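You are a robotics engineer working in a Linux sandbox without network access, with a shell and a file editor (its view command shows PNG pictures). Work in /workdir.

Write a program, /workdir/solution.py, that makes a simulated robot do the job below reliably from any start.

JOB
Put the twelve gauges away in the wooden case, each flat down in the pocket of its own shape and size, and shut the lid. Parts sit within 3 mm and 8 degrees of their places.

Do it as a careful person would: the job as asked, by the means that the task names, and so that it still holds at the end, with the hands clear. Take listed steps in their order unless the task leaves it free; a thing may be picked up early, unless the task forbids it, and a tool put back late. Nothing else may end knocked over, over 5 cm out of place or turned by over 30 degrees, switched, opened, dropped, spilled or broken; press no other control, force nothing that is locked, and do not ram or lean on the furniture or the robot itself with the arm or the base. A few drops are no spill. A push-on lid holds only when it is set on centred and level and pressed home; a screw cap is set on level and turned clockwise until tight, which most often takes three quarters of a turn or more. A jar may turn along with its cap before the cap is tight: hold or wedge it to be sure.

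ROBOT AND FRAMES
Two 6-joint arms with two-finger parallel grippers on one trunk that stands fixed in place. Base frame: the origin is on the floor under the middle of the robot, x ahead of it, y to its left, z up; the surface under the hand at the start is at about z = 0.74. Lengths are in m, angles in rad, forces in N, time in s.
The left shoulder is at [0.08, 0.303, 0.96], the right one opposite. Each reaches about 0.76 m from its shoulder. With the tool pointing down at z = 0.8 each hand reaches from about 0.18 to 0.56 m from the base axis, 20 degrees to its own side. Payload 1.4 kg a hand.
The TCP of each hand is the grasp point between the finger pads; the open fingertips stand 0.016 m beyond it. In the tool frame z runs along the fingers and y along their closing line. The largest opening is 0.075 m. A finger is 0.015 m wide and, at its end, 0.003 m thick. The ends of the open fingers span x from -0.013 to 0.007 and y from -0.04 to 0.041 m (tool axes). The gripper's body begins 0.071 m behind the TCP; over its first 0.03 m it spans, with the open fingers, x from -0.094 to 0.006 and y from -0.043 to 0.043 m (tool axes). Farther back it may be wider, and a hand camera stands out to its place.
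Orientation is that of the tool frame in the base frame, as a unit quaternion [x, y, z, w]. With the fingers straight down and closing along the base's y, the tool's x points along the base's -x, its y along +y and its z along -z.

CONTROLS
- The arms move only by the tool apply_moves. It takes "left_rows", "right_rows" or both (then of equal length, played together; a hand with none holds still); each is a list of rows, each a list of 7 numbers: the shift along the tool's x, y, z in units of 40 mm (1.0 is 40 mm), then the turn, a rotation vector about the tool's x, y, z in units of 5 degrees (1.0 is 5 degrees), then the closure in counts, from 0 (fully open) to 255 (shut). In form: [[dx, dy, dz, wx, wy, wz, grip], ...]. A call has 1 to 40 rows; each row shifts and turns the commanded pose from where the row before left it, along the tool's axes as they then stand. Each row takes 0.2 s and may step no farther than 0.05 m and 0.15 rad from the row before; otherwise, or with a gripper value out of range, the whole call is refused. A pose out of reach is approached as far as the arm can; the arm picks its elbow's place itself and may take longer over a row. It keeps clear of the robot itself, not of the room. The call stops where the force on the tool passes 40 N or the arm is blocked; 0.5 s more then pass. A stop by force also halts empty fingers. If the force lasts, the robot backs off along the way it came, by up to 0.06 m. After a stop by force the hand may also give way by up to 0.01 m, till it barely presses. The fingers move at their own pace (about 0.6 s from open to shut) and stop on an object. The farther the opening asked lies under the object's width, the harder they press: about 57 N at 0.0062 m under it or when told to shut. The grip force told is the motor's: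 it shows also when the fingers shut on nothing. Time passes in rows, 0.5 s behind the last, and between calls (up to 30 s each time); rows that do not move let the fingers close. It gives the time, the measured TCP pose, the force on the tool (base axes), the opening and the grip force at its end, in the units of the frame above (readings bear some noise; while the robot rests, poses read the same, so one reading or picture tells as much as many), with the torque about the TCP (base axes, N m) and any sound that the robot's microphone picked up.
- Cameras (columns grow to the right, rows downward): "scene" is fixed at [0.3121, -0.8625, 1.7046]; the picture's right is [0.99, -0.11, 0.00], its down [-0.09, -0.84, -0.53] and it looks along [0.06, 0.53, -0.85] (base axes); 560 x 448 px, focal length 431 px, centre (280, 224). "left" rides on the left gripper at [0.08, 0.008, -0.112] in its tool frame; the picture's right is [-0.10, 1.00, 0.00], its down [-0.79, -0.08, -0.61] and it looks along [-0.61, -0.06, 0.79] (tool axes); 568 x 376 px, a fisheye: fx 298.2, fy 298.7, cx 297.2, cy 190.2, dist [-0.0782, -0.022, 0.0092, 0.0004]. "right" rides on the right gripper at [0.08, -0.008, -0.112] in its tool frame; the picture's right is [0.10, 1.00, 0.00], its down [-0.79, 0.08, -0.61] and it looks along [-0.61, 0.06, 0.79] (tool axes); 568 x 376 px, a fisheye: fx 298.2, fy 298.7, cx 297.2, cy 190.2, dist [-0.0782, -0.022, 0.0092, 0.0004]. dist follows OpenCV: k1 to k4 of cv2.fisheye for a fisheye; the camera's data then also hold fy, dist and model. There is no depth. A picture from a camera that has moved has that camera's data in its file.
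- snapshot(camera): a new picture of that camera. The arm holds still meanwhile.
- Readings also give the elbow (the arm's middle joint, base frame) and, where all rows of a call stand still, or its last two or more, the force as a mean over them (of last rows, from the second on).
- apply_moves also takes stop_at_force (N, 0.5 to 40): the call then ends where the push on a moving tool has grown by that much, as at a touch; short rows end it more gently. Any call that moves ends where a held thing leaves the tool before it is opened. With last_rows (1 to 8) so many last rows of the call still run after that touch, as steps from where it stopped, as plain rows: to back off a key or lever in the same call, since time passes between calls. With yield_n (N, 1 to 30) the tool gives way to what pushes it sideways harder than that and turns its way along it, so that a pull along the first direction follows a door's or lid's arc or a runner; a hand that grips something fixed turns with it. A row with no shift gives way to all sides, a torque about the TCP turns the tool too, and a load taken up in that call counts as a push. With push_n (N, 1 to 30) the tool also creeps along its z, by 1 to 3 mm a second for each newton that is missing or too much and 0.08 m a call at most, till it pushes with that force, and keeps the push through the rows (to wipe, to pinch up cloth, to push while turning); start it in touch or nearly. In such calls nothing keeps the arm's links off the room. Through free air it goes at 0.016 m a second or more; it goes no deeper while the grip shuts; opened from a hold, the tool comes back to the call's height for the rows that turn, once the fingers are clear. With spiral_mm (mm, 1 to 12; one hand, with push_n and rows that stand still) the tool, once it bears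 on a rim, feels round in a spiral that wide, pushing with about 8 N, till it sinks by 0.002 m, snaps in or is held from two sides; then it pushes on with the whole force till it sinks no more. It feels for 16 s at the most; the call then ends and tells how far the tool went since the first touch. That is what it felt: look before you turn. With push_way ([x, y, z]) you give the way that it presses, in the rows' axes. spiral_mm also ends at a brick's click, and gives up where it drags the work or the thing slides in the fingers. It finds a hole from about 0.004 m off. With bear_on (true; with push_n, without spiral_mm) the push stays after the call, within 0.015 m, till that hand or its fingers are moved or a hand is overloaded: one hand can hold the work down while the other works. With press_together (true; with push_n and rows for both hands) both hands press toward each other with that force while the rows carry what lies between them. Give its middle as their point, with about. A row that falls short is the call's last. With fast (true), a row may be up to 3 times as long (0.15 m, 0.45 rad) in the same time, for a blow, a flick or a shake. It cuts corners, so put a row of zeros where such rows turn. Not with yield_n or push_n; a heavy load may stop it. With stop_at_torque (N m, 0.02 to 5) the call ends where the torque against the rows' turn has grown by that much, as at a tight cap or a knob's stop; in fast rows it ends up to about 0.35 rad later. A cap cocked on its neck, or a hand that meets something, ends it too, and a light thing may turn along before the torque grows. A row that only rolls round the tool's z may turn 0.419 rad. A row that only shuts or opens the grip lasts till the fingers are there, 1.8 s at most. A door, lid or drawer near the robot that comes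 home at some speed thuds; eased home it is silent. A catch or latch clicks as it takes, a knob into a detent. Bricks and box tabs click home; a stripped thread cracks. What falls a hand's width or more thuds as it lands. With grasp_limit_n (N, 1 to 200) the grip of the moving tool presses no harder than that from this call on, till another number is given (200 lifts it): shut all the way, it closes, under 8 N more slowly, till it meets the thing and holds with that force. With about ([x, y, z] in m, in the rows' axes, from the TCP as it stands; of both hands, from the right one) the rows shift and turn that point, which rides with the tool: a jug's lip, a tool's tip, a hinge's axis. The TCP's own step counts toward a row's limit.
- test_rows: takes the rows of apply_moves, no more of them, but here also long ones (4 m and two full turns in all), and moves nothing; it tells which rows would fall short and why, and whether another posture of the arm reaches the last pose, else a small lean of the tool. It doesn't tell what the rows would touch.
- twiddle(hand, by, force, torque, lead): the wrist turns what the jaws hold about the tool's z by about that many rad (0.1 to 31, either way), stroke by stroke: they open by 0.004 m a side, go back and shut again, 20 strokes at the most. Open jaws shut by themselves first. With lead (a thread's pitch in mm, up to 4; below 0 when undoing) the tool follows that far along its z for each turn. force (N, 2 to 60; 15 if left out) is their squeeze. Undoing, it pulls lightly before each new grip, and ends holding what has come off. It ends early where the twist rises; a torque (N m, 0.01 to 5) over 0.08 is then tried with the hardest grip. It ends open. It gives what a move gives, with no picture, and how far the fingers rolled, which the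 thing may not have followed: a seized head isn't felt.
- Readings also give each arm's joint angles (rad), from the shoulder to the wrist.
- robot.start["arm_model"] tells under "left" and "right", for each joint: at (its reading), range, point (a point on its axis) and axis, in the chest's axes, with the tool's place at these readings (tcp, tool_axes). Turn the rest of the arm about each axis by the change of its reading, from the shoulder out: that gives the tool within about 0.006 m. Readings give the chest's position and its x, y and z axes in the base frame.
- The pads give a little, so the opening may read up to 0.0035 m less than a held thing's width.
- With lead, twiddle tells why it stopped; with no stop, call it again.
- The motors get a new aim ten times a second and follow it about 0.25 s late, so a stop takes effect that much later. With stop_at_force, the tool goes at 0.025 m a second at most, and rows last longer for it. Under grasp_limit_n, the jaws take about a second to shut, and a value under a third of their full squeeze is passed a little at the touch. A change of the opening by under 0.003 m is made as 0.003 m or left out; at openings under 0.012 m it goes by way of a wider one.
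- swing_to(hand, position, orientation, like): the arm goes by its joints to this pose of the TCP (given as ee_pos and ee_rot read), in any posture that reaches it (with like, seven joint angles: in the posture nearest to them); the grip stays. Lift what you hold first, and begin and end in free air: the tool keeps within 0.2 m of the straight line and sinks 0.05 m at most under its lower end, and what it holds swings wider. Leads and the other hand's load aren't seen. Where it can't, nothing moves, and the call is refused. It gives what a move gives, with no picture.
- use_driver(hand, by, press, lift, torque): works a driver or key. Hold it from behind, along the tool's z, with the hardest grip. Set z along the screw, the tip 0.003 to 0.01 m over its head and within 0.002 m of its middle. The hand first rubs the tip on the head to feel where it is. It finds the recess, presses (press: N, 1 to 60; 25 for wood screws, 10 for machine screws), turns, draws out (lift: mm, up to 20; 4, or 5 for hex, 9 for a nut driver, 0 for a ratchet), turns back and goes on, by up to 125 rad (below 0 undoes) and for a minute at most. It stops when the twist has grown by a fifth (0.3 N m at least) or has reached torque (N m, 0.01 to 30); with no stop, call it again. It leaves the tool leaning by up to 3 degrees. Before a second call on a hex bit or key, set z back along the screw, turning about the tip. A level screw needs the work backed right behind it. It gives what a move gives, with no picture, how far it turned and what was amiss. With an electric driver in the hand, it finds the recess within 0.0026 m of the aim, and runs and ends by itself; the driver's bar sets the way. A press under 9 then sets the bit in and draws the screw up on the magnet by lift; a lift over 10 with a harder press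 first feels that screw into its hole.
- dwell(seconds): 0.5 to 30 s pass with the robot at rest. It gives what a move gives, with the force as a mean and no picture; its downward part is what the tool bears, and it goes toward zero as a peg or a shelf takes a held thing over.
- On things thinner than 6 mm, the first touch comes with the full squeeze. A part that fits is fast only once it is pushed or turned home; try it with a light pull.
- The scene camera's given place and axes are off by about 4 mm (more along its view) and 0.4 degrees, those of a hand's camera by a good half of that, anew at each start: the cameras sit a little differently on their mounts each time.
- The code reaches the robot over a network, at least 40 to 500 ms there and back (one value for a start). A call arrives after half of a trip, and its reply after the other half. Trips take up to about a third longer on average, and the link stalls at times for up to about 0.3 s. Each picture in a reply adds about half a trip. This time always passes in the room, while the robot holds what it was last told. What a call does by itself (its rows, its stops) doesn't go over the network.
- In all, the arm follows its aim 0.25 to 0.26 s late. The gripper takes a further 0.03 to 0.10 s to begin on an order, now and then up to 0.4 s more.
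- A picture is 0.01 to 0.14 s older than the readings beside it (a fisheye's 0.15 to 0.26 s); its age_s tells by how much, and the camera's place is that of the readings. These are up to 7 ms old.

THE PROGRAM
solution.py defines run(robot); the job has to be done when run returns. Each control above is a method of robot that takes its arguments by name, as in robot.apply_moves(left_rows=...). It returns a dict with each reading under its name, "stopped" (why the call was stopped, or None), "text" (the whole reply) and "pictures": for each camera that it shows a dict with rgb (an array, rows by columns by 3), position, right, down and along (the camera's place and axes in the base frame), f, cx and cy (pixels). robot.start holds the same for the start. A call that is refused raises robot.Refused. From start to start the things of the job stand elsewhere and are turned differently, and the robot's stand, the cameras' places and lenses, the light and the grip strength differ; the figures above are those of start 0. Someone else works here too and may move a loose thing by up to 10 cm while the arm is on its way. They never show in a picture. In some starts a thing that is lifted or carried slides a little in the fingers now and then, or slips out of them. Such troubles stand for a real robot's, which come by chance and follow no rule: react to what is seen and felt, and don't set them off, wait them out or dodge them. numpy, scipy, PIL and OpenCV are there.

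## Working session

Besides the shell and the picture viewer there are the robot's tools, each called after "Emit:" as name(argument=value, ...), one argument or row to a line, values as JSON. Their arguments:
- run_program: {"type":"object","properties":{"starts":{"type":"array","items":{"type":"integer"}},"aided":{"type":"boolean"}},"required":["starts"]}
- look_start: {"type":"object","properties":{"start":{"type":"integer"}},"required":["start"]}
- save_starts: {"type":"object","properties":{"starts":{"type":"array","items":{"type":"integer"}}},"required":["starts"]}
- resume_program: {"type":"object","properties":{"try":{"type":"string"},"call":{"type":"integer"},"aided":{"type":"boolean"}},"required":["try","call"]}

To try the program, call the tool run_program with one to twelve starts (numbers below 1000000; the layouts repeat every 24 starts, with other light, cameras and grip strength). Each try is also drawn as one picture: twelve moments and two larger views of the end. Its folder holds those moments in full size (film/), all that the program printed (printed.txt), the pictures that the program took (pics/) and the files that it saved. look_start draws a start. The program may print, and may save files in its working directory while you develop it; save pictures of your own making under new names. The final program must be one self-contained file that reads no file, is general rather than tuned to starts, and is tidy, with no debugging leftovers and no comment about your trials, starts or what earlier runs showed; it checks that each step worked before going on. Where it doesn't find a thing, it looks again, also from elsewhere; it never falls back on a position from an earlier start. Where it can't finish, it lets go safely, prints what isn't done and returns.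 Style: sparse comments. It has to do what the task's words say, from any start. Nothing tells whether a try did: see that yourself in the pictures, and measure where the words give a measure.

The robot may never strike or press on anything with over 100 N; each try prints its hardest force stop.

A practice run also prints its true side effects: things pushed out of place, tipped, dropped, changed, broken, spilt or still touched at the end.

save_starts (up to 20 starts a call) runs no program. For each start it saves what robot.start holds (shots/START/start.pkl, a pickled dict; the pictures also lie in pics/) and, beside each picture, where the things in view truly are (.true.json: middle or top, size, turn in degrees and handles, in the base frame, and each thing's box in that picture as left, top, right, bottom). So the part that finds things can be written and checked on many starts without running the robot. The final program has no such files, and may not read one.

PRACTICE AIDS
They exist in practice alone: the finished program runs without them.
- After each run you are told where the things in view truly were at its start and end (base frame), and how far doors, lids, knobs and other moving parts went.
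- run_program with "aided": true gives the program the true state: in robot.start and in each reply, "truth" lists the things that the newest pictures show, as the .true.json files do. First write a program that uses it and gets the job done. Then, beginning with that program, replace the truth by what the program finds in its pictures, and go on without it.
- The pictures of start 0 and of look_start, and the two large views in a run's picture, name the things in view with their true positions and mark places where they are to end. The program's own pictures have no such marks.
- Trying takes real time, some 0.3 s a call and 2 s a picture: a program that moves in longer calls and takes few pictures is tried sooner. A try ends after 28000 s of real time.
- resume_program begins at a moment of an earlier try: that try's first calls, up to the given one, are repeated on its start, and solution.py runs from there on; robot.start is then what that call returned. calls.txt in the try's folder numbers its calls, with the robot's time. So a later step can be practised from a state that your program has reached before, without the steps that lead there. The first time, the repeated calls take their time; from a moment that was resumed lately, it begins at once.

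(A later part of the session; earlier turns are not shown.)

Emit:
run_program(
  starts=[228,229,230,231,232,233,234,235,236,237,238,239],
)

```text
start 228: the program ran to its end; ended at 908 s after 431 calls; force stops 0; side effects: none; picture: runs/027_start228/film.png
truly, at the start (base frame, m): gauge case middle [0.479, -0.057, 0.756], turned -71.0 degrees; long gauge block middle [0.337, 0.359, 0.752], turned -161.0 degrees; medium gauge block middle [0.396, -0.377, 0.752], turned -135.0 degrees; short gauge block middle [0.497, 0.425, 0.752], turned -81.0 degrees; vee block middle [0.375, -0.462, 0.754], turned 153.0 degrees; large ring gauge middle [0.594, -0.337, 0.752], turned -133.0 degrees; medium ring gauge middle [0.26, 0.29, 0.752], turned 97.0 degrees; small ring gauge middle [0.303, -0.309, 0.752], turned -54.0 degrees; hexagon gauge middle [0.401, 0.272, 0.752], turned 41.0 degrees; angle gauge middle [0.287, -0.169, 0.752], turned 99.0 degrees; large master sphere middle [0.638, 0.25, 0.761], turned -143.0 degrees; medium master sphere middle [0.665, 0.394, 0.757], turned -163.0 degrees; small master sphere middle [0.423, 0.417, 0.754], turned -127.0 degrees; sphere rest middle [0.53, 0.266, 0.746], turned -90.0 degrees; gauge case lid middle [0.641, -0.001, 0.863], turned to 112.0 degrees (shut 0.0, open 112.0)
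truly, at the end (base frame, m): gauge case middle [0.461, -0.053, 0.756], turned -78.0 degrees; long gauge block middle [0.372, 0.037, 0.772], turned 103.0 degrees; medium gauge block middle [0.39, -0.046, 0.772], turned -78.0 degrees; short gauge block middle [0.404, -0.112, 0.772], turned 102.0 degrees; vee block middle [0.423, -0.181, 0.774], turned -78.0 degrees; large ring gauge middle [0.432, 0.055, 0.772], turned -91.0 degrees; medium ring gauge middle [0.45, -0.028, 0.772], turned -40.0 degrees; small ring gauge middle [0.465, -0.1, 0.772], turned 48.0 degrees; hexagon gauge middle [0.486, -0.166, 0.772], turned -18.0 degrees; angle gauge middle [0.55, -0.152, 0.772], turned -78.0 degrees; large master sphere middle [0.504, 0.071, 0.78], turned 100.0 degrees; medium master sphere middle [0.519, -0.002, 0.778], turned 30.0 degrees; small master sphere middle [0.535, -0.074, 0.776], turned -166.0 degrees; sphere rest middle [0.53, 0.266, 0.746], turned -90.0 degrees; gauge case lid middle [0.46, -0.053, 0.798], turned to -0.0 degrees (shut 0.0, open 112.0)
truly, parts that move: gauge case lid turns from 0 (shut) to 112 (open) degrees: 112 at the start, -0 to 112 on the way, -0 at the end
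All twelve gauges are in their pockets and the lid is shut.

start 229: the program ran to its end; ended at 1243 s after 545 calls; force stops 0; side effects: none; picture: runs/027_start229/film.png
truly, at the start (base frame, m): gauge case middle [0.427, 0.014, 0.756], turned -88.0 degrees; long gauge block middle [0.321, 0.366, 0.752], turned 24.0 degrees; medium gauge block middle [0.602, -0.141, 0.752], turned 162.0 degrees; short gauge block middle [0.362, 0.25, 0.752], turned -127.0 degrees; vee block middle [0.481, -0.291, 0.754], turned 176.0 degrees; large ring gauge middle [0.689, -0.173, 0.752], turned -140.0 degrees; medium ring gauge middle [0.643, 0.277, 0.752], turned 83.0 degrees; small ring gauge middle [0.372, -0.403, 0.752], turned 164.0 degrees; hexagon gauge middle [0.466, 0.334, 0.752], turned -161.0 degrees; angle gauge middle [0.55, -0.337, 0.752], turned -27.0 degrees; large master sphere middle [0.458, 0.261, 0.761], turned 179.0 degrees; medium master sphere middle [0.29, 0.289, 0.757], turned -84.0 degrees; small master sphere middle [0.334, 0.441, 0.754], turned 138.0 degrees; sphere rest middle [0.53, 0.316, 0.746], turned -90.0 degrees; gauge case lid middle [0.598, 0.018, 0.863], turned to 112.0 degrees (shut 0.0, open 112.0)
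truly, at the end (base frame, m): gauge case middle [0.427, 0.014, 0.756], turned -89.0 degrees; long gauge block middle [0.356, 0.119, 0.772], turned -88.0 degrees; medium gauge block middle [0.359, 0.034, 0.772], turned -89.0 degrees; short gauge block middle [0.36, -0.033, 0.772], turned -89.0 degrees; vee block middle [0.366, -0.104, 0.774], turned -89.0 degrees; large ring gauge middle [0.419, 0.126, 0.772], turned -123.0 degrees; medium ring gauge middle [0.422, 0.039, 0.772], turned -170.0 degrees; small ring gauge middle [0.423, -0.033, 0.772], turned -75.0 degrees; hexagon gauge middle [0.43, -0.102, 0.772], turned -149.0 degrees; angle gauge middle [0.497, -0.1, 0.772], turned -88.0 degrees; large master sphere middle [0.491, 0.128, 0.78], turned 75.0 degrees; medium master sphere middle [0.496, 0.051, 0.778], turned 157.0 degrees; small master sphere middle [0.497, -0.02, 0.776], turned -31.0 degrees; sphere rest middle [0.53, 0.316, 0.746], turned -90.0 degrees
truly, parts that move: gauge case lid turns from 0 (shut) to 112 (open) degrees: 112 at the start, -0 to 112 on the way, -0 at the end
All twelve gauges are in their pockets and the lid is shut.

start 230: the program ran to its end; ended at 1637 s after 641 calls; force stops 0; side effects: none; picture: runs/027_start230/film.png
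truly, at the start (base frame, m): gauge case middle [0.485, -0.11, 0.756], turned -171.0 degrees; long gauge block middle [0.302, 0.36, 0.752], turned 29.0 degrees; medium gauge block middle [0.295, -0.298, 0.752], turned -143.0 degrees; short gauge block middle [0.173, 0.191, 0.752], turned -158.0 degrees; vee block middle [0.205, -0.249, 0.754], turned 162.0 degrees; large ring gauge middle [0.249, -0.463, 0.752], turned 81.0 degrees; medium ring gauge middle [0.341, 0.276, 0.752], turned 177.0 degrees; small ring gauge middle [0.3, -0.378, 0.752], turned -28.0 degrees; hexagon gauge middle [0.246, 0.277, 0.752], turned 44.0 degrees; angle gauge middle [0.372, -0.29, 0.752], turned 34.0 degrees; large master sphere middle [0.44, 0.402, 0.761], turned 91.0 degrees; medium master sphere middle [0.23, 0.116, 0.757], turned -77.0 degrees; small master sphere middle [0.49, 0.096, 0.754], turned 82.0 degrees; gauge case lid middle [0.512, -0.279, 0.863], turned to 112.0 degrees (shut 0.0, open 112.0); sphere rest middle [0.43, 0.266, 0.746], turned -90.0 degrees
truly, at the end (base frame, m): gauge case middle [0.485, -0.11, 0.756], turned -171.0 degrees; long gauge block middle [0.58, -0.025, 0.772], turned -171.0 degrees; medium gauge block middle [0.495, -0.039, 0.772], turned 9.0 degrees; short gauge block middle [0.43, -0.049, 0.772], turned 9.0 degrees; vee block middle [0.361, -0.065, 0.774], turned -171.0 degrees; large ring gauge middle [0.595, -0.086, 0.772], turned 87.0 degrees; medium ring gauge middle [0.51, -0.101, 0.772], turned 168.0 degrees; small ring gauge middle [0.439, -0.112, 0.772], turned -16.0 degrees; hexagon gauge middle [0.37, -0.128, 0.772], turned 9.0 degrees; angle gauge middle [0.379, -0.193, 0.772], turned -171.0 degrees; large master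 sphere middle [0.605, -0.16, 0.78], turned 85.0 degrees; medium master sphere middle [0.533, -0.171, 0.778], turned -22.0 degrees; small master sphere middle [0.461, -0.182, 0.776], turned 113.0 degrees; sphere rest middle [0.43, 0.266, 0.746], turned -90.0 degrees; gauge case lid middle [0.485, -0.109, 0.798], turned to -0.0 degrees (shut 0.0, open 112.0)
truly, parts that move: gauge case lid turns from 0 (shut) to 112 (open) degrees: 112 at the start, -0 to 112 on the way, -0 at the end
All twelve gauges are in their pockets and the lid is shut.

start 231: the program ran to its end; ended at 1124 s after 516 calls; force stops 0; side effects: none; picture: runs/027_start231/film.png
truly, at the start (base frame, m): gauge case middle [0.54, -0.149, 0.756], turned -76.0 degrees; long gauge block middle [0.341, 0.07, 0.752], turned 133.0 degrees; medium gauge block middle [0.558, -0.44, 0.752], turned 180.0 degrees; short gauge block middle [0.499, 0.255, 0.752], turned -19.0 degrees; vee block middle [0.334, -0.105, 0.754], turned 23.0 degrees; large ring gauge middle [0.337, -0.511, 0.752], turned 161.0 degrees; medium ring gauge middle [0.336, -0.022, 0.752], turned 21.0 degrees; small ring gauge middle [0.53, -0.56, 0.752], turned -108.0 degrees; hexagon gauge middle [0.354, 0.181, 0.752], turned -66.0 degrees; angle gauge middle [0.349, -0.257, 0.752], turned -150.0 degrees; large master sphere middle [0.64, 0.297, 0.761], turned 75.0 degrees; medium master sphere middle [0.737, 0.174, 0.757], turned 121.0 degrees; small master sphere middle [0.479, 0.081, 0.754], turned -96.0 degrees; gauge case lid middle [0.706, -0.109, 0.863], turned to 112.0 degrees (shut 0.0, open 112.0); display unit middle [0.467, 0.712, 0.762], turned -94.0 degrees; test ball middle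 [0.541, 0.712, 0.764], turned -90.0 degrees
truly, at the end (base frame, m): gauge case middle [0.558, -0.167, 0.756], turned -86.0 degrees; long gauge block middle [0.484, -0.063, 0.772], turned 93.0 degrees; medium gauge block middle [0.488, -0.148, 0.772], turned 93.0 degrees; short gauge block middle [0.492, -0.216, 0.772], turned -87.0 degrees; vee block middle [0.501, -0.287, 0.774], turned -87.0 degrees; large ring gauge middle [0.546, -0.056, 0.772], turned -16.0 degrees; medium ring gauge middle [0.552, -0.141, 0.772], turned 99.0 degrees; small ring gauge middle [0.556, -0.213, 0.772], turned -59.0 degrees; hexagon gauge middle [0.566, -0.282, 0.772], turned -146.0 degrees; angle gauge middle [0.631, -0.279, 0.772], turned -86.0 degrees; large master sphere middle [0.619, -0.051, 0.78], turned 50.0 degrees; medium master sphere middle [0.623, -0.127, 0.778], turned 157.0 degrees; small master sphere middle [0.627, -0.199, 0.776], turned -137.0 degrees; gauge case lid middle [0.557, -0.167, 0.798], turned to -0.0 degrees (shut 0.0, open 112.0)
truly, parts that move: gauge case lid turns from 0 (shut) to 112 (open) degrees: 112 at the start, -0 to 112 on the way, -0 at the end
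All twelve gauges are in their pockets and the lid is shut.

start 232: the program ran to its end; ended at 1078 s after 492 calls; force stops 0; side effects: none; picture: runs/027_start232/film.png
truly, at the start (base frame, m): gauge case middle [0.465, -0.148, 0.756], turned -92.0 degrees; long gauge block middle [0.416, 0.057, 0.752], turned -168.0 degrees; medium gauge block middle [0.362, -0.448, 0.752], turned -26.0 degrees; short gauge block middle [0.332, 0.102, 0.752], turned -113.0 degrees; vee block middle [0.548, -0.57, 0.754], turned 105.0 degrees; large ring gauge middle [0.639, -0.328, 0.752], turned 20.0 degrees; medium ring gauge middle [0.37, 0.286, 0.752], turned -67.0 degrees; small ring gauge middle [0.441, -0.439, 0.752], turned -173.0 degrees; hexagon gauge middle [0.513, 0.126, 0.752], turned -71.0 degrees; angle gauge middle [0.391, -0.605, 0.752], turned 2.0 degrees; large master sphere middle [0.674, 0.23, 0.761], turned -143.0 degrees; medium master sphere middle [0.426, 0.142, 0.757], turned 92.0 degrees; small master sphere middle [0.47, 0.269, 0.754], turned -133.0 degrees; sphere rest middle [0.58, 0.166, 0.746], turned -90.0 degrees; gauge case lid middle [0.636, -0.154, 0.863], turned to 112.0 degrees (shut 0.0, open 112.0)
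truly, at the end (base frame, m): gauge case middle [0.466, -0.148, 0.756], turned -92.0 degrees; long gauge block middle [0.402, -0.037, 0.772], turned 88.0 degrees; medium gauge block middle [0.398, -0.124, 0.772], turned 87.0 degrees; short gauge block middle [0.396, -0.19, 0.772], turned 87.0 degrees; vee block middle [0.397, -0.261, 0.774], turned 88.0 degrees; large ring gauge middle [0.465, -0.036, 0.772], turned -177.0 degrees; medium ring gauge middle [0.462, -0.121, 0.772], turned -158.0 degrees; small ring gauge middle [0.459, -0.193, 0.772], turned -69.0 degrees; hexagon gauge middle [0.461, -0.263, 0.772], turned -93.0 degrees; angle gauge middle [0.528, -0.266, 0.772], turned -93.0 degrees; large master sphere middle [0.538, -0.039, 0.78], turned -175.0 degrees; medium master sphere middle [0.534, -0.115, 0.778], turned 169.0 degrees; small master sphere middle [0.533, -0.187, 0.776], turned -157.0 degrees; gauge case lid middle [0.465, -0.148, 0.798], turned to -0.0 degrees (shut 0.0, open 112.0)
truly, parts that move: gauge case lid turns from 0 (shut) to 112 (open) degrees: 112 at the start, -0 to 112 on the way, -0 at the end
All twelve gauges are in their pockets and the lid is shut.

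start 233: the program ran to its end; ended at 1083 s after 441 calls; force stops 0; side effects: none; picture: runs/027_start233/film.png
truly, at the start (base frame, m): gauge case middle [0.524, -0.091, 0.756], turned -167.0 degrees; long gauge block middle [0.631, 0.341, 0.752], turned 93.0 degrees; medium gauge block middle [0.611, -0.346, 0.752], turned 82.0 degrees; short gauge block middle [0.474, 0.319, 0.752], turned -7.0 degrees; vee block middle [0.328, -0.296, 0.754], turned 115.0 degrees; large ring gauge middle [0.441, -0.374, 0.752], turned -62.0 degrees; medium ring gauge middle [0.408, 0.135, 0.752], turned -167.0 degrees; small ring gauge middle [0.453, -0.456, 0.752], turned -77.0 degrees; hexagon gauge middle [0.323, 0.169, 0.752], turned -163.0 degrees; angle gauge middle [0.332, -0.528, 0.752], turned 136.0 degrees; large master sphere middle [0.372, 0.311, 0.761], turned 168.0 degrees; medium master sphere middle [0.491, 0.131, 0.757], turned -130.0 degrees; small master sphere middle [0.653, 0.186, 0.754], turned -123.0 degrees; gauge case lid middle [0.563, -0.258, 0.863], turned to 112.0 degrees (shut 0.0, open 112.0); display unit middle [0.467, 0.762, 0.762], turned -94.0 degrees; sphere rest middle [0.58, 0.216, 0.746], turned -90.0 degrees
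truly, at the end (base frame, m): gauge case middle [0.524, -0.091, 0.756], turned -167.0 degrees; long gauge block middle [0.613, 0.0, 0.772], turned 13.0 degrees; medium gauge block middle [0.529, -0.02, 0.772], turned 13.0 degrees; short gauge block middle [0.465, -0.036, 0.772], turned 13.0 degrees; vee block middle [0.396, -0.055, 0.774], turned 13.0 degrees; large ring gauge middle [0.632, -0.061, 0.772], turned -109.0 degrees; medium ring gauge middle [0.549, -0.08, 0.772], turned 161.0 degrees; small ring gauge middle [0.477, -0.097, 0.772], turned 87.0 degrees; hexagon gauge middle [0.41, -0.118, 0.772], turned 14.0 degrees; angle gauge middle [0.426, -0.182, 0.772], turned -167.0 degrees; large master sphere middle [0.65, -0.131, 0.78], turned 94.0 degrees; medium master sphere middle [0.574, -0.149, 0.778], turned -37.0 degrees; small master sphere middle [0.505, -0.165, 0.776], turned -170.0 degrees; gauge case lid middle [0.524, -0.09, 0.798], turned to -0.0 degrees (shut 0.0, open 112.0)
truly, parts that move: gauge case lid turns from 0 (shut) to 112 (open) degrees: 112 at the start, -0 to 112 on the way, -0 at the end
All twelve gauges are in their pockets and the lid is shut.

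start 234: the program ran to its end; ended at 945 s after 438 calls; force stops 0; side effects: none; picture: runs/027_start234/film.png
truly, at the start (base frame, m): gauge case middle [0.465, 0.061, 0.756], turned -81.0 degrees; long gauge block middle [0.456, 0.343, 0.752], turned -3.0 degrees; medium gauge block middle [0.486, -0.279, 0.752], turned -13.0 degrees; short gauge block middle [0.349, 0.528, 0.752], turned 73.0 degrees; vee block middle [0.398, -0.214, 0.754], turned -127.0 degrees; large ring gauge middle [0.598, -0.205, 0.752], turned 21.0 degrees; medium ring gauge middle [0.341, 0.433, 0.752], turned 156.0 degrees; small ring gauge middle [0.508, -0.202, 0.752], turned -102.0 degrees; hexagon gauge middle [0.541, 0.5, 0.752], turned 75.0 degrees; angle gauge middle [0.358, -0.366, 0.752], turned 111.0 degrees; large master sphere middle [0.365, 0.292, 0.761], turned 105.0 degrees; medium master sphere middle [0.503, 0.351, 0.757], turned -51.0 degrees; small master sphere middle [0.409, 0.498, 0.754], turned -64.0 degrees; sphere rest middle [0.565, 0.344, 0.746], turned -103.0 degrees; gauge case lid middle [0.633, 0.089, 0.863], turned to 112.0 degrees (shut 0.0, open 112.0)
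truly, at the end (base frame, m): gauge case middle [0.465, 0.061, 0.756], turned -81.0 degrees; long gauge block middle [0.38, 0.157, 0.772], turned -81.0 degrees; medium gauge block middle [0.394, 0.071, 0.772], turned 99.0 degrees; short gauge block middle [0.405, 0.005, 0.772], turned 100.0 degrees; vee block middle [0.42, -0.064, 0.774], turned -80.0 degrees; large ring gauge middle [0.441, 0.171, 0.772], turned 15.0 degrees; medium ring gauge middle [0.456, 0.086, 0.772], turned 30.0 degrees; small ring gauge middle [0.467, 0.015, 0.772], turned -107.0 degrees; hexagon gauge middle [0.484, -0.054, 0.772], turned -141.0 degrees; angle gauge middle [0.548, -0.042, 0.772], turned -81.0 degrees; large master sphere middle [0.515, 0.183, 0.78], turned 10.0 degrees; medium master sphere middle [0.525, 0.108, 0.778], turned 150.0 degrees; small master sphere middle [0.539, 0.036, 0.776], turned 125.0 degrees; sphere rest middle [0.565, 0.344, 0.746], turned -103.0 degrees; gauge case lid middle [0.464, 0.061, 0.798], turned to -0.0 degrees (shut 0.0, open 112.0)
truly, parts that move: gauge case lid turns from 0 (shut) to 112 (open) degrees: 112 at the start, -0 to 112 on the way, -0 at the end
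All twelve gauges are in their pockets and the lid is shut.

start 235: the program ran to its end; ended at 1313 s after 517 calls; force stops 0; side effects: none; picture: runs/027_start235/film.png
truly, at the start (base frame, m): gauge case middle [0.638, -0.336, 0.756], turned 96.0 degrees; long gauge block middle [0.335, 0.094, 0.752], turned -91.0 degrees; medium gauge block middle [0.532, -0.611, 0.752], turned 103.0 degrees; short gauge block middle [0.397, 0.056, 0.752], turned -38.0 degrees; vee block middle [0.363, -0.26, 0.754], turned 36.0 degrees; large ring gauge middle [0.455, -0.461, 0.752], turned -83.0 degrees; medium ring gauge middle [0.46, -0.051, 0.752], turned -77.0 degrees; small ring gauge middle [0.369, -0.694, 0.752], turned -89.0 degrees; hexagon gauge middle [0.352, -0.13, 0.752], turned -128.0 degrees; angle gauge middle [0.393, -0.587, 0.752], turned -142.0 degrees; large master sphere middle [0.533, 0.143, 0.761], turned 13.0 degrees; medium master sphere middle [0.713, 0.049, 0.757], turned 134.0 degrees; small master sphere middle [0.436, 0.145, 0.754], turned -115.0 degrees; gauge case lid middle [0.468, -0.353, 0.863], turned to 112.0 degrees (shut 0.0, open 112.0); display unit middle [0.467, 0.562, 0.762], turned -94.0 degrees; test ball middle [0.541, 0.562, 0.764], turned -90.0 degrees
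truly, at the end (base frame, m): gauge case middle [0.638, -0.336, 0.756], turned 96.0 degrees; long gauge block middle [0.717, -0.437, 0.772], turned -84.0 degrees; medium gauge block middle [0.708, -0.351, 0.772], turned 95.0 degrees; short gauge block middle [0.701, -0.284, 0.772], turned -84.0 degrees; vee block middle [0.69, -0.214, 0.774], turned 96.0 degrees; large ring gauge middle [0.655, -0.447, 0.772], turned -11.0 degrees; medium ring gauge middle [0.646, -0.361, 0.772], turned -130.0 degrees; small ring gauge middle [0.639, -0.289, 0.772], turned -54.0 degrees; hexagon gauge middle [0.626, -0.22, 0.772], turned -24.0 degrees; angle gauge middle [0.561, -0.227, 0.772], turned 95.0 degrees; large master sphere middle [0.583, -0.454, 0.78], turned 50.0 degrees; medium master sphere middle [0.574, -0.379, 0.778], turned 146.0 degrees; small master sphere middle [0.567, -0.308, 0.776], turned -50.0 degrees; gauge case lid middle [0.638, -0.336, 0.798], turned to -0.0 degrees (shut 0.0, open 112.0)
truly, parts that move: gauge case lid turns from 0 (shut) to 112 (open) degrees: 112 at the start, -0 to 112 on the way, -0 at the end
All twelve gauges are in their pockets and the lid is shut.

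start 236: the program ran to its end; ended at 1339 s after 591 calls; force stops 0; side effects: none; picture: runs/027_start236/film.png
truly, at the start (base frame, m): gauge case middle [0.429, -0.08, 0.756], turned -100.0 degrees; long gauge block middle [0.618, 0.189, 0.752], turned -42.0 degrees; medium gauge block middle [0.452, -0.436, 0.752], turned -176.0 degrees; short gauge block middle [0.294, 0.167, 0.752], turned -109.0 degrees; vee block middle [0.39, -0.318, 0.754], turned -57.0 degrees; large ring gauge middle [0.431, -0.571, 0.752], turned -24.0 degrees; medium ring gauge middle [0.286, 0.247, 0.752], turned 111.0 degrees; small ring gauge middle [0.632, -0.24, 0.752], turned -65.0 degrees; hexagon gauge middle [0.359, 0.22, 0.752], turned 167.0 degrees; angle gauge middle [0.257, -0.098, 0.752], turned 83.0 degrees; large master sphere middle [0.521, 0.222, 0.773], turned -93.0 degrees; medium master sphere middle [0.618, 0.34, 0.757], turned -151.0 degrees; small master sphere middle [0.464, 0.356, 0.754], turned 6.0 degrees; sphere rest middle [0.541, 0.219, 0.746], turned -89.0 degrees; gauge case lid middle [0.598, -0.11, 0.863], turned to 112.0 degrees (shut 0.0, open 112.0)
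truly, at the end (base frame, m): gauge case middle [0.429, -0.08, 0.756], turned -100.0 degrees; long gauge block middle [0.381, 0.038, 0.772], turned -101.0 degrees; medium gauge block middle [0.366, -0.047, 0.772], turned 80.0 degrees; short gauge block middle [0.354, -0.113, 0.772], turned 80.0 degrees; vee block middle [0.346, -0.183, 0.774], turned 81.0 degrees; large ring gauge middle [0.444, 0.031, 0.772], turned -110.0 degrees; medium ring gauge middle [0.43, -0.054, 0.772], turned -21.0 degrees; small ring gauge middle [0.417, -0.124, 0.772], turned 80.0 degrees; hexagon gauge middle [0.409, -0.194, 0.772], turned 140.0 degrees; angle gauge middle [0.474, -0.206, 0.772], turned -100.0 degrees; large master sphere middle [0.516, 0.017, 0.78], turned -145.0 degrees; medium master sphere middle [0.503, -0.057, 0.778], turned 62.0 degrees; small master sphere middle [0.49, -0.126, 0.776], turned 19.0 degrees; gauge case lid middle [0.429, -0.08, 0.798], turned to -0.0 degrees (shut 0.0, open 112.0); sphere rest middle [0.541, 0.219, 0.746], turned -89.0 degrees
truly, parts that move: gauge case lid turns from 0 (shut) to 112 (open) degrees: 112 at the start, -0 to 112 on the way, -0 at the end
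All twelve gauges are in their pockets and the lid is shut.

start 237: the program ran to its end; ended at 1578 s after 717 calls; force stops 0; side effects: none; picture: runs/027_start237/film.png
truly, at the start (base frame, m): gauge case middle [0.634, -0.007, 0.756], turned 175.0 degrees; long gauge block middle [0.393, 0.223, 0.752], turned 4.0 degrees; medium gauge block middle [0.53, -0.173, 0.752], turned 145.0 degrees; short gauge block middle [0.393, 0.291, 0.752], turned 15.0 degrees; vee block middle [0.456, -0.346, 0.754], turned -52.0 degrees; large ring gauge middle [0.605, -0.339, 0.752], turned -176.0 degrees; medium ring gauge middle [0.547, 0.431, 0.752], turned -99.0 degrees; small ring gauge middle [0.329, -0.271, 0.752], turned -161.0 degrees; hexagon gauge middle [0.337, 0.362, 0.752], turned -177.0 degrees; angle gauge middle [0.333, -0.153, 0.752], turned -23.0 degrees; large master sphere middle [0.48, 0.316, 0.761], turned 97.0 degrees; medium master sphere middle [0.473, 0.392, 0.757], turned -25.0 degrees; small master sphere middle [0.334, 0.155, 0.754], turned -37.0 degrees; gauge case lid middle [0.619, -0.177, 0.863], turned to 112.0 degrees (shut 0.0, open 112.0); display unit middle [0.467, 0.812, 0.762], turned -94.0 degrees
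truly, at the end (base frame, m): gauge case middle [0.637, -0.019, 0.756], turned 172.0 degrees; long gauge block middle [0.753, 0.034, 0.772], turned -8.0 degrees; medium gauge block middle [0.668, 0.046, 0.772], turned 172.0 degrees; short gauge block middle [0.603, 0.055, 0.772], turned -9.0 degrees; vee block middle [0.532, 0.061, 0.774], turned -8.0 degrees; large ring gauge middle [0.748, -0.029, 0.772], turned -135.0 degrees; medium ring gauge middle [0.663, -0.017, 0.772], turned -155.0 degrees; small ring gauge middle [0.593, -0.007, 0.772], turned -65.0 degrees; hexagon gauge middle [0.522, -0.002, 0.772], turned -68.0 degrees; angle gauge middle [0.513, -0.067, 0.772], turned 172.0 degrees; large master sphere middle [0.738, -0.101, 0.78], turned 52.0 degrees; medium master sphere middle [0.662, -0.091, 0.778], turned -139.0 degrees; small master sphere middle [0.593, -0.08, 0.776], turned 158.0 degrees
truly, parts that move: gauge case lid turns from 0 (shut) to 112 (open) degrees: 112 at the start, -0 to 112 on the way, -0 at the end
All twelve gauges are in their pockets and the lid is shut.

start 238: the program ran to its end; ended at 1677 s after 764 calls; force stops 0; side effects: none; picture: runs/027_start238/film.png
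truly, at the start (base frame, m): gauge case middle [0.419, -0.117, 0.756], turned -90.0 degrees; long gauge block middle [0.246, 0.057, 0.752], turned -23.0 degrees; medium gauge block middle [0.619, -0.219, 0.752], turned 92.0 degrees; short gauge block middle [0.652, -0.019, 0.752], turned 93.0 degrees; vee block middle [0.31, -0.454, 0.754], turned 73.0 degrees; large ring gauge middle [0.251, -0.339, 0.752], turned 137.0 degrees; medium ring gauge middle [0.229, 0.209, 0.752], turned -107.0 degrees; small ring gauge middle [0.27, -0.526, 0.752], turned -34.0 degrees; hexagon gauge middle [0.338, 0.345, 0.752], turned -96.0 degrees; angle gauge middle [0.252, -0.244, 0.752], turned -132.0 degrees; large master sphere middle [0.316, 0.254, 0.761], turned 150.0 degrees; medium master sphere middle [0.353, 0.168, 0.757], turned -112.0 degrees; small master sphere middle [0.401, 0.237, 0.754], turned -114.0 degrees; sphere rest middle [0.48, 0.216, 0.746], turned -90.0 degrees; gauge case lid middle [0.59, -0.117, 0.863], turned to 112.0 degrees (shut 0.0, open 112.0)
truly, at the end (base frame, m): gauge case middle [0.432, -0.121, 0.756], turned -91.0 degrees; long gauge block middle [0.365, -0.012, 0.772], turned -91.0 degrees; medium gauge block middle [0.363, -0.098, 0.772], turned 89.0 degrees; short gauge block middle [0.364, -0.166, 0.772], turned -91.0 degrees; vee block middle [0.366, -0.237, 0.774], turned 89.0 degrees; large ring gauge middle [0.429, -0.008, 0.772], turned -57.0 degrees; medium ring gauge middle [0.428, -0.095, 0.772], turned -17.0 degrees; small ring gauge middle [0.427, -0.167, 0.772], turned 74.0 degrees; hexagon gauge middle [0.431, -0.237, 0.772], turned -91.0 degrees; angle gauge middle [0.497, -0.237, 0.772], turned -91.0 degrees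; large master sphere middle [0.502, -0.009, 0.78], turned 14.0 degrees; medium master sphere middle [0.501, -0.086, 0.778], turned -49.0 degrees; small master sphere middle [0.499, -0.158, 0.776], turned -86.0 degrees; gauge case lid middle [0.431, -0.121, 0.798], turned to -0.0 degrees (shut 0.0, open 112.0); sphere rest middle [0.48, 0.216, 0.746], turned -90.0 degrees
truly, parts that move: gauge case lid turns from 0 (shut) to 112 (open) degrees: 112 at the start, -0 to 112 on the way, -0 at the end
All twelve gauges are in their pockets and the lid is shut.

start 239: the program ran to its end; ended at 1144 s after 490 calls; force stops 0; side effects: none; picture: runs/027_start239/film.png
truly, at the start (base frame, m): gauge case middle [0.455, -0.088, 0.756], turned -89.0 degrees; long gauge block middle [0.627, 0.39, 0.752], turned 13.0 degrees; medium gauge block middle [0.737, -0.168, 0.752], turned 10.0 degrees; short gauge block middle [0.334, 0.168, 0.752], turned 44.0 degrees; vee block middle [0.46, -0.393, 0.754], turned 77.0 degrees; large ring gauge middle [0.625, -0.41, 0.752], turned 137.0 degrees; medium ring gauge middle [0.434, 0.277, 0.752], turned 117.0 degrees; small ring gauge middle [0.407, -0.545, 0.752], turned 49.0 degrees; hexagon gauge middle [0.391, 0.406, 0.752], turned -152.0 degrees; angle gauge middle [0.356, -0.4, 0.752], turned 69.0 degrees; large master sphere middle [0.532, 0.195, 0.773], turned 154.0 degrees; medium master sphere middle [0.719, 0.113, 0.757], turned 117.0 degrees; small master sphere middle [0.553, 0.369, 0.754], turned 140.0 degrees; sphere rest middle [0.541, 0.209, 0.746], turned -106.0 degrees; gauge case lid middle [0.626, -0.085, 0.863], turned to 112.0 degrees (shut 0.0, open 112.0)
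truly, at the end (base frame, m): gauge case middle [0.434, -0.079, 0.756], turned -97.0 degrees; long gauge block middle [0.38, 0.037, 0.772], turned -97.0 degrees; medium gauge block middle [0.369, -0.048, 0.772], turned -98.0 degrees; short gauge block middle [0.361, -0.115, 0.772], turned 82.0 degrees; vee block middle [0.355, -0.186, 0.774], turned -97.0 degrees; large ring gauge middle [0.443, 0.033, 0.772], turned -171.0 degrees; medium ring gauge middle [0.432, -0.052, 0.772], turned -41.0 degrees; small ring gauge middle [0.422, -0.124, 0.772], turned -124.0 degrees; hexagon gauge middle [0.419, -0.194, 0.772], turned 143.0 degrees; angle gauge middle [0.484, -0.202, 0.772], turned -97.0 degrees; large master sphere middle [0.516, 0.024, 0.78], turned 15.0 degrees; medium master sphere middle [0.506, -0.053, 0.778], turned -54.0 degrees; small master sphere middle [0.495, -0.123, 0.776], turned -10.0 degrees; gauge case lid middle [0.433, -0.079, 0.798], turned to -0.0 degrees (shut 0.0, open 112.0); sphere rest middle [0.541, 0.209, 0.746], turned -106.0 degrees
truly, parts that move: gauge case lid turns from 0 (shut) to 112 (open) degrees: 112 at the start, -0 to 112 on the way, -0 at the end
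All twelve gauges are in their pockets and the lid is shut.
```

```bash
cd /workdir && cat runs/026_start218/printed.txt; ls runs/026_start218/film runs/026_start218/pics | head -30; cut -d' ' -f4- runs/026_start*/calls.txt | sort | uniq -c | sort -rn | head
```

```text
All twelve gauges are in their pockets and the lid is shut.
runs/026_start218/film:
00_0s.png
01_45s.png
02_136s.png
03_195s.png
04_303s.png
05_438s.png
06_591s.png
07_790s.png
08_986s.png
09_1154s.png
10_1433s.png
11_1522s.png

runs/026_start218/pics:
000_left.json
000_left.png
000_right.json
000_right.png
000_scene.json
000_scene.png
006_scene.json
006_scene.png
010_right.json
010_right.png
014_right.json
014_right.png
018_right.json
018_right.png
022_right.json
   2766 apply_moves
   1598 dwell
   1385 snapshot
     83 swing_to
```

```bash
cd /workdir && cat src/i_job.py
```

```text
# ---------------------------------------------------------------- the job

EASY, HARD = 5.0, 7.0
REGRASP = 2.5
PATIENCE = 12
# A fit on a useless picture can end in a numerical error, and is then tried again like any other step.
MISHAPS = (Trouble, ValueError, IndexError, cv2.error)


class Job:
    def __init__(self, robot):
        self.scene = Scene(robot)
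        self.hands = Hands(self.scene)
        self.lid, self.slider = Lid(self.hands), Slider(self.hands)
        self.failures = dict.fromkeys(GAUGES, 0)
        self.order, self.pressing = GAUGES, set()

    @property
    def home(self):
        return self.scene.belief.pose("room")

    def near_home(self):
        off = inv(self.home) @ self.scene.case
        return norm(off[:2, 3]) < 0.033 and abs(yaw_of(off)) < 0.33

    def begin(self):
        """Find the case, if need be with the hands raised and turned to other parts of the table."""
        scene, cameras = self.scene, ("scene", *SIDES)
        pictures = [scene.develop(camera, scene.robot.start["pictures"][camera]) for camera in cameras]
        for arm in self.hands.arms:
            arm.hold_here()
        swings = [0.0, 0.6, -0.5]
        while not scene.find_case(pictures):
            if not swings:
                raise Trouble("the case is not to be seen")
            swing = swings.pop(0) * np.eye(6)[0]
            for arm in self.hands.arms:
                arm.follow([PARKED[arm.side] + arm.side * swing], 0.5)
            pictures = [scene.snap(camera) for camera in cameras]
        scene.track_lid(pictures[0], 0.3)
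        for picture in pictures:
            scene.survey(picture)

    def pocket_cost(self, gauge, case, solids):
        return min(pocket_costs(arm, gauge, case, solids, 2).min() for arm in self.hands.arms)

    def fetch_cost(self, gauge, solids):
        pose = self.hands.supposed(gauge)
        return min(grasp_costs(arm, gauge, pose, solids, thinning=2).min() for arm in self.hands.arms)

    def within_reach(self, case, limit, gauges, hemmed_in=()):
        """Whether the pockets of these gauges can be filled; one that cannot goes to the front of the list."""
        opened, shut = (self.scene.solids(self.scene.unseated, case, angle) for angle in (LID_OPEN, 0.0))
        for gauge in gauges:
            if self.pocket_cost(gauge, case, opened) > limit:
                gauges.sort(key=lambda other: other is not gauge)
                return False
        return all(min(self.fetch_cost(gauge, solids) for solids in (shut, opened))
                   < limit + max(self.fetch_cost(gauge, shut[3:]) - 3.5, 0) for gauge in hemmed_in)

    def hemmed_in(self):
        """The gauges that cannot be taken unless the case makes room."""
        scene = self.scene
        return [gauge for gauge in scene.unseated if gauge in scene.lying
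                and not self.within_reach(scene.case, HARD, [], [gauge])
                and self.fetch_cost(gauge, scene.solids(GAUGES)[3:]) < np.inf]

    def working_place(self):
        """The nearest pose of the case at which the hands reach all that is left to do."""
        scene, needs = self.scene, (self.scene.unseated, self.hemmed_in())
        if self.within_reach(scene.case, HARD, *needs):
            return scene.case
        x, y, turn = grid(np.arange(-10, 3) * 0.02, np.arange(-8, 9) * 0.035, np.arange(-7, 8) * 0.2)
        poses = shift(x, y, 0) @ scene.case @ rot(2, turn)
        poses = poses[inset(scene.table, carry(poses, corners(*CASE_BOX))).min(-1) > 0]
        for thing in scene.lying.keys() & {REST, *needs[1]}:
            poses = poses[gap_to_case(poses, thing, scene.lying[thing]) > 0.015]
        for pose in poses[np.argsort(displacement(poses, scene.case))[:1200]]:
            if self.within_reach(shift(0.015, 0, 0) @ pose, HARD, *needs) and self.within_reach(pose, EASY, *needs):
                return pose
        return scene.case

    def sweep(self, place):
        return [solid for share in np.linspace(0, 1, 2 + int(displacement(self.scene.case, place) / 0.06))
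                for solid in case_solids(halfway(self.scene.case, place, share), LID_OPEN)[:2]]

    def in_the_way(self, gauge, place):
        """Whether a gauge has to be moved before the case stands open at its working place."""
        scene = self.scene
        middle = (scene.lying[gauge] @ up(0.012))[:3, 3]
        if displacement(scene.case, place) > 0.015:
            if min(solid.distance(middle) for solid in self.sweep(place)) < gauge.radius + 0.03:
                return True
        solids = scene.solids(scene.unseated, place, LID_OPEN)
        cost = self.fetch_cost(gauge, solids)
        return cost > EASY and cost > self.fetch_cost(gauge, solids[3:]) + 2

    def spots(self, gauge, place):
        """Free places on the table, those handy for both arms first."""
        scene = self.scene
        points, unseen = raised(FLOOR[::4, ::4].reshape(-1, 2), TABLE + 0.012), scene.covered[::4, ::4].ravel() < 0.25
        solids = scene.solids([gauge]) + self.sweep(place) + ([] if self.near_home() else self.sweep(self.home))
        gaps = [solid.distance(points) for solid in solids] + [inset(scene.table, points) + 0.015]
        room = np.min(gaps, 0) - gauge.radius
        reach = norm(np.abs(points[:, :2]) - SHOULDER[:2])
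        handy = norm(points[:, :2] - [0.33, 0]) - np.minimum(room, 0.07) + RANDOM.uniform(0, 0.35, len(points))
        order = [n for n in np.argsort(handy + 0.2 * unseen) if room[n] > 0.035 and 0.15 < reach[n] < 0.6]
        if not order:
            raise Trouble(f"there is no place to set the {gauge.name} down")
        return flat(*points[order, :2].T, TABLE, RANDOM.uniform(0, 2 * np.pi, len(order)))[:120]

    def route(self, gauge, start, place, solids, stopover=False):
        """Cheapest way into the pocket: its cost, the arm and kind of grasp, and where to set down first, if at all.

        `start` holds the cost of beginning with each arm and kind of grasp."""
        scene, arms = self.scene, self.hands.arms
        later = scene.solids([gauge], place, LID_OPEN)
        last = np.array([pocket_costs(arm, gauge, place, later, 2).min(0) for arm in arms])
        last += self.failures[gauge] * RANDOM.uniform(0, 2, last.shape)
        options = [((start + last + 99 * stopover), None)]
        spots, costs = [], []
        for spot in self.spots(gauge, place) if options[0][0].min() > start.min() + last.min() + REGRASP else ():
            spots.append(spot)
            costs.append([grasp_costs(arm, gauge, spot, solids + later[:3], thinning=2).min(0) for arm in arms])
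            table = np.array(costs)
            onward = (table + last).min((1, 2), keepdims=True) + REGRASP
            onward = np.minimum(onward, (table + (table + onward).min(0)).min((1, 2), keepdims=True) + REGRASP)
            options[1:] = zip(start + table + onward, spots)
            least = min(totals.min() for totals, _ in options)
            if least < start.min() + last.min() + REGRASP + 0.15 * len(spots):
                break
        totals, spot = min(options, key=lambda option: option[0].min())
        side, kind = np.unravel_index(totals.argmin(), totals.shape)
        return totals.min(), arms[side], kind, spot

    def rank(self, gauge):
        """Fallen gauges go first and troublesome ones last, unless their neighbours would then shut them out."""
        return (max(self.failures[gauge] - 6 * (gauge in self.pressing), 0) - 3 * (gauge in self.scene.fallen)) // 2

    def transfer(self, gauges, place, stopover=False):
        """Take the first gauge that is easy to take, or else the easiest, one step toward its pocket."""
        scene, hands, options = self.scene, self.hands, []
        for gauge in sorted(gauges, key=self.rank):
            if scene.lying[gauge][2, 2] < 0.6 and self.failures[gauge] < PATIENCE:
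                self.failures[gauge] += 1
                hands.turn_over(gauge, self.spots(gauge, place))
                return True
            pose, solids = hands.supposed(gauge), scene.solids([gauge])
            start = np.array([grasp_costs(arm, gauge, pose, solids).min(0) for arm in hands.arms])
            crowding = start.min() - min(self.fetch_cost(gauge, scene.solids(scene.unseated)), 99)
            start += self.failures[gauge] * RANDOM.uniform(0, 2, start.shape)
            if crowding < 99 and self.failures[gauge] < PATIENCE:
                askew = gauge in scene.fallen and gauge.shape != "ball"
                cost, *how = self.route(gauge, start, place, solids, stopover or askew)
                if cost < 99:
                    options.append((crowding, gauge, *how, cost))
                    if crowding < 1.5:
                        break
        if not options:
            return False
        _, gauge, arm, kind, spot, cost = min(options, key=lambda option: option[0])
        log('==', gauge.name, arm.name, 'tilt', '%.0f' % np.degrees(np.arcsin(grasps(gauge)[0][0, kind, 2, 0]) * -(gauge.shape != 'ball')), 'cost %.1f' % cost, None if spot is None else spot[:2, 3] * 1e3, report(scene))
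        self.failures[gauge] += 1
        hands.pick(arm, gauge, kind)
        if spot is None:
            hands.insert()
        else:
            hands.set_down(spot)
        self.failures[gauge] -= 1
        return True

    def clear_the_way(self, offset):
        """Take gauges from behind the lid and from where the case is to go."""
        scene = self.scene

        def awkward():
            return [gauge for gauge in scene.unseated
                    if gauge in scene.fallen or gauge in scene.lying and self.in_the_way(gauge, self.home @ offset)]

        def behind_lid(gauge):
            now, shut = (self.fetch_cost(gauge, scene.solids(scene.unseated, lid_angle=a)) for a in (None, 0.0))
            return now > max(EASY, shut + 1.5)

        for _ in range(3):
            self.transfer(list(scene.fallen), self.home @ offset, stopover=True)
        if not {*scene.lying, *scene.lost}.issuperset(scene.unseated) or any(map(behind_lid, awkward())):
            self.lid.swing(0.0, 0.1)
            self.hands.search()
        for _ in GAUGES:
            if not self.transfer(awkward(), self.home @ offset, stopover=True):
                break
        self.lid.swing(LID_OPEN, 0.1)

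    def prepare(self):
        """Bring every gauge and every pocket within reach, with the lid open."""
        scene = self.scene
        self.hands.search()
        offset, needs = inv(self.home) @ self.working_place(), (scene.unseated, self.hemmed_in())
        log('== prepare', to_vector(offset)[[0, 1, 5]] * 1e3, report(scene))
        self.clear_the_way(offset)
        if displacement(scene.case, self.home @ offset) > 0.015:
            for _ in range(6):
                self.slider.stroke(self.home @ offset)
                if (displacement(scene.case, self.home @ offset) < 0.012
                        or self.within_reach(shift(0.005, 0, 0) @ scene.case, EASY, *needs)):
                    break
            self.clear_the_way(inv(self.home) @ scene.case)
        self.order = sorted(scene.unseated, key=self.urgency, reverse=True)
        self.pressing = {gauge for gauge in self.order if self.crowded_costs(gauge, scene.case).min() > HARD}
        if set(self.hemmed_in()) - set(needs[1]):
            raise Trouble("the case has to make more room")

    def crowded_costs(self, gauge, case):
        """How hard it is for each arm to fill a pocket once the others are full."""
        solids = self.scene.solids(GAUGES, case)
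        solids += [Solid(case @ other.seat, other.box, other.round) for other in GAUGES if other is not gauge]
        return np.array([min(pocket_costs(arm, gauge, case, solids, 2).min(), 12) for arm in self.hands.arms])

    def urgency(self, gauge):
        case, solids = self.scene.case, self.scene.solids(self.scene.unseated)
        now = np.array([min(pocket_costs(arm, gauge, case, solids, 2).min(), 12) for arm in self.hands.arms])
        later = self.crowded_costs(gauge, case)
        return 3 * later.min() - 2.5 * now.min() + np.sum(later - now)

    def recover(self):
        """Get back to empty hands that are clear of everything."""
        scene, hands, gauge = self.scene, self.hands, self.scene.held
        if gauge and hands.arm.opening < 0.015:
            scene.held = None
            scene.lose(gauge, hands.arm.pose[:3, 3])
        if not scene.held:
            hands.back_off()
            return
        with contextlib.suppress(Trouble):
            hands.arm.slide(up(0.015) @ hands.arm.pose)
        start, spot = np.full((2, grasps(gauge)[1].shape[1]), np.inf), None
        if hands.kind is not None:
            start[hands.arms.index(hands.arm), hands.kind] = 0
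            spot = self.route(gauge, start, scene.case, scene.solids(), stopover=True)[3]
        if spot is None:
            hands.unload(self.spots(gauge, scene.case))
        else:
            hands.set_down(spot)

    def attempt(self, step, tries):
        """Repeat a step until it goes through, tidying up after each mishap."""
        for _ in range(tries):
            try:
                return step()
            except MISHAPS as trouble:
                log('TROUBLE', where(trouble))
                for _ in range(4):
                    try:
                        self.recover()
                        break
                    except MISHAPS as trouble:
                        log('TROUBLE', where(trouble))
                if self.scene.held:
                    raise

    def stow(self, gauges):
        scene = self.scene
        for _ in range(40 * (scene.lid_angle > 1.4)):
            if not set(scene.lying).issuperset(scene.unseated):
                self.hands.search()
            due = [gauge for gauge in dict.fromkeys([*gauges, *scene.fallen]) if gauge in scene.lying]
            if not self.transfer(due, scene.case):
                return

    def slide_home(self):
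        self.hands.search()
        self.clear_the_way(np.eye(4))
        for _ in range(6):
            if not self.near_home():
                self.slider.stroke(self.home)

    def fill(self):
        """Fill the far pockets while the case is drawn near, and the others once it is back in its place."""
        self.attempt(self.prepare, 12)
        if not self.near_home():
            far = [gauge for gauge in self.order if self.crowded_costs(gauge, self.home).min() > HARD - 1]
            log('== far', [gauge.name for gauge in far])
            self.attempt(lambda: self.stow(far), 12)
            self.attempt(self.slide_home, 5)
        self.attempt(lambda: self.stow(self.order), 20)

    def work(self):
        scene = self.scene
        self.begin()
        for _ in range(3):
            if scene.unseated:
                self.fill()
                scene.covered[:] *= 0.4
        if not any(scene.level(gauge.middle(pose)) > TABLE for gauge, pose in scene.fallen.items()):
            self.attempt(lambda: self.lid.swing(0.0, 0.04), 5)
            self.attempt(lambda: self.lid.swing(0.0, 0.04, may_fall=True), 5)
        self.attempt(self.hands.park, 3)

    def give_up(self):
        """Lower what is still held onto whatever is under it, and take the hand away."""
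        scene, arm = self.scene, self.hands.arm
        if scene.held:
            place = scene.belief.pose("gauge")[:3, 3]
            with contextlib.suppress(Trouble):
                arm.slide(up(scene.level(place) - place[2]) @ arm.pose, 0.1)
            self.hands.let_go()
            self.hands.park()

    def left_undone(self):
        scene = self.scene
        undone = [f"the {gauge.name} is not in its pocket" for gauge in scene.unseated]
        if scene.lid_angle > 0.04:
            undone.append("the lid is not shut")
        if not self.near_home():
            undone.append("the case is not back in its place")
        return undone


def run(robot):
    job = Job(robot)
    try:
        job.work()
    except (*MISHAPS, robot.Refused) as trouble:
        print("Giving up:", trouble)
        with contextlib.suppress(*MISHAPS, robot.Refused):
            job.give_up()
    undone = job.left_undone()
    print("Not done: " + "; ".join(undone) if undone else "All twelve gauges are in their pockets and the lid is shut.")
```

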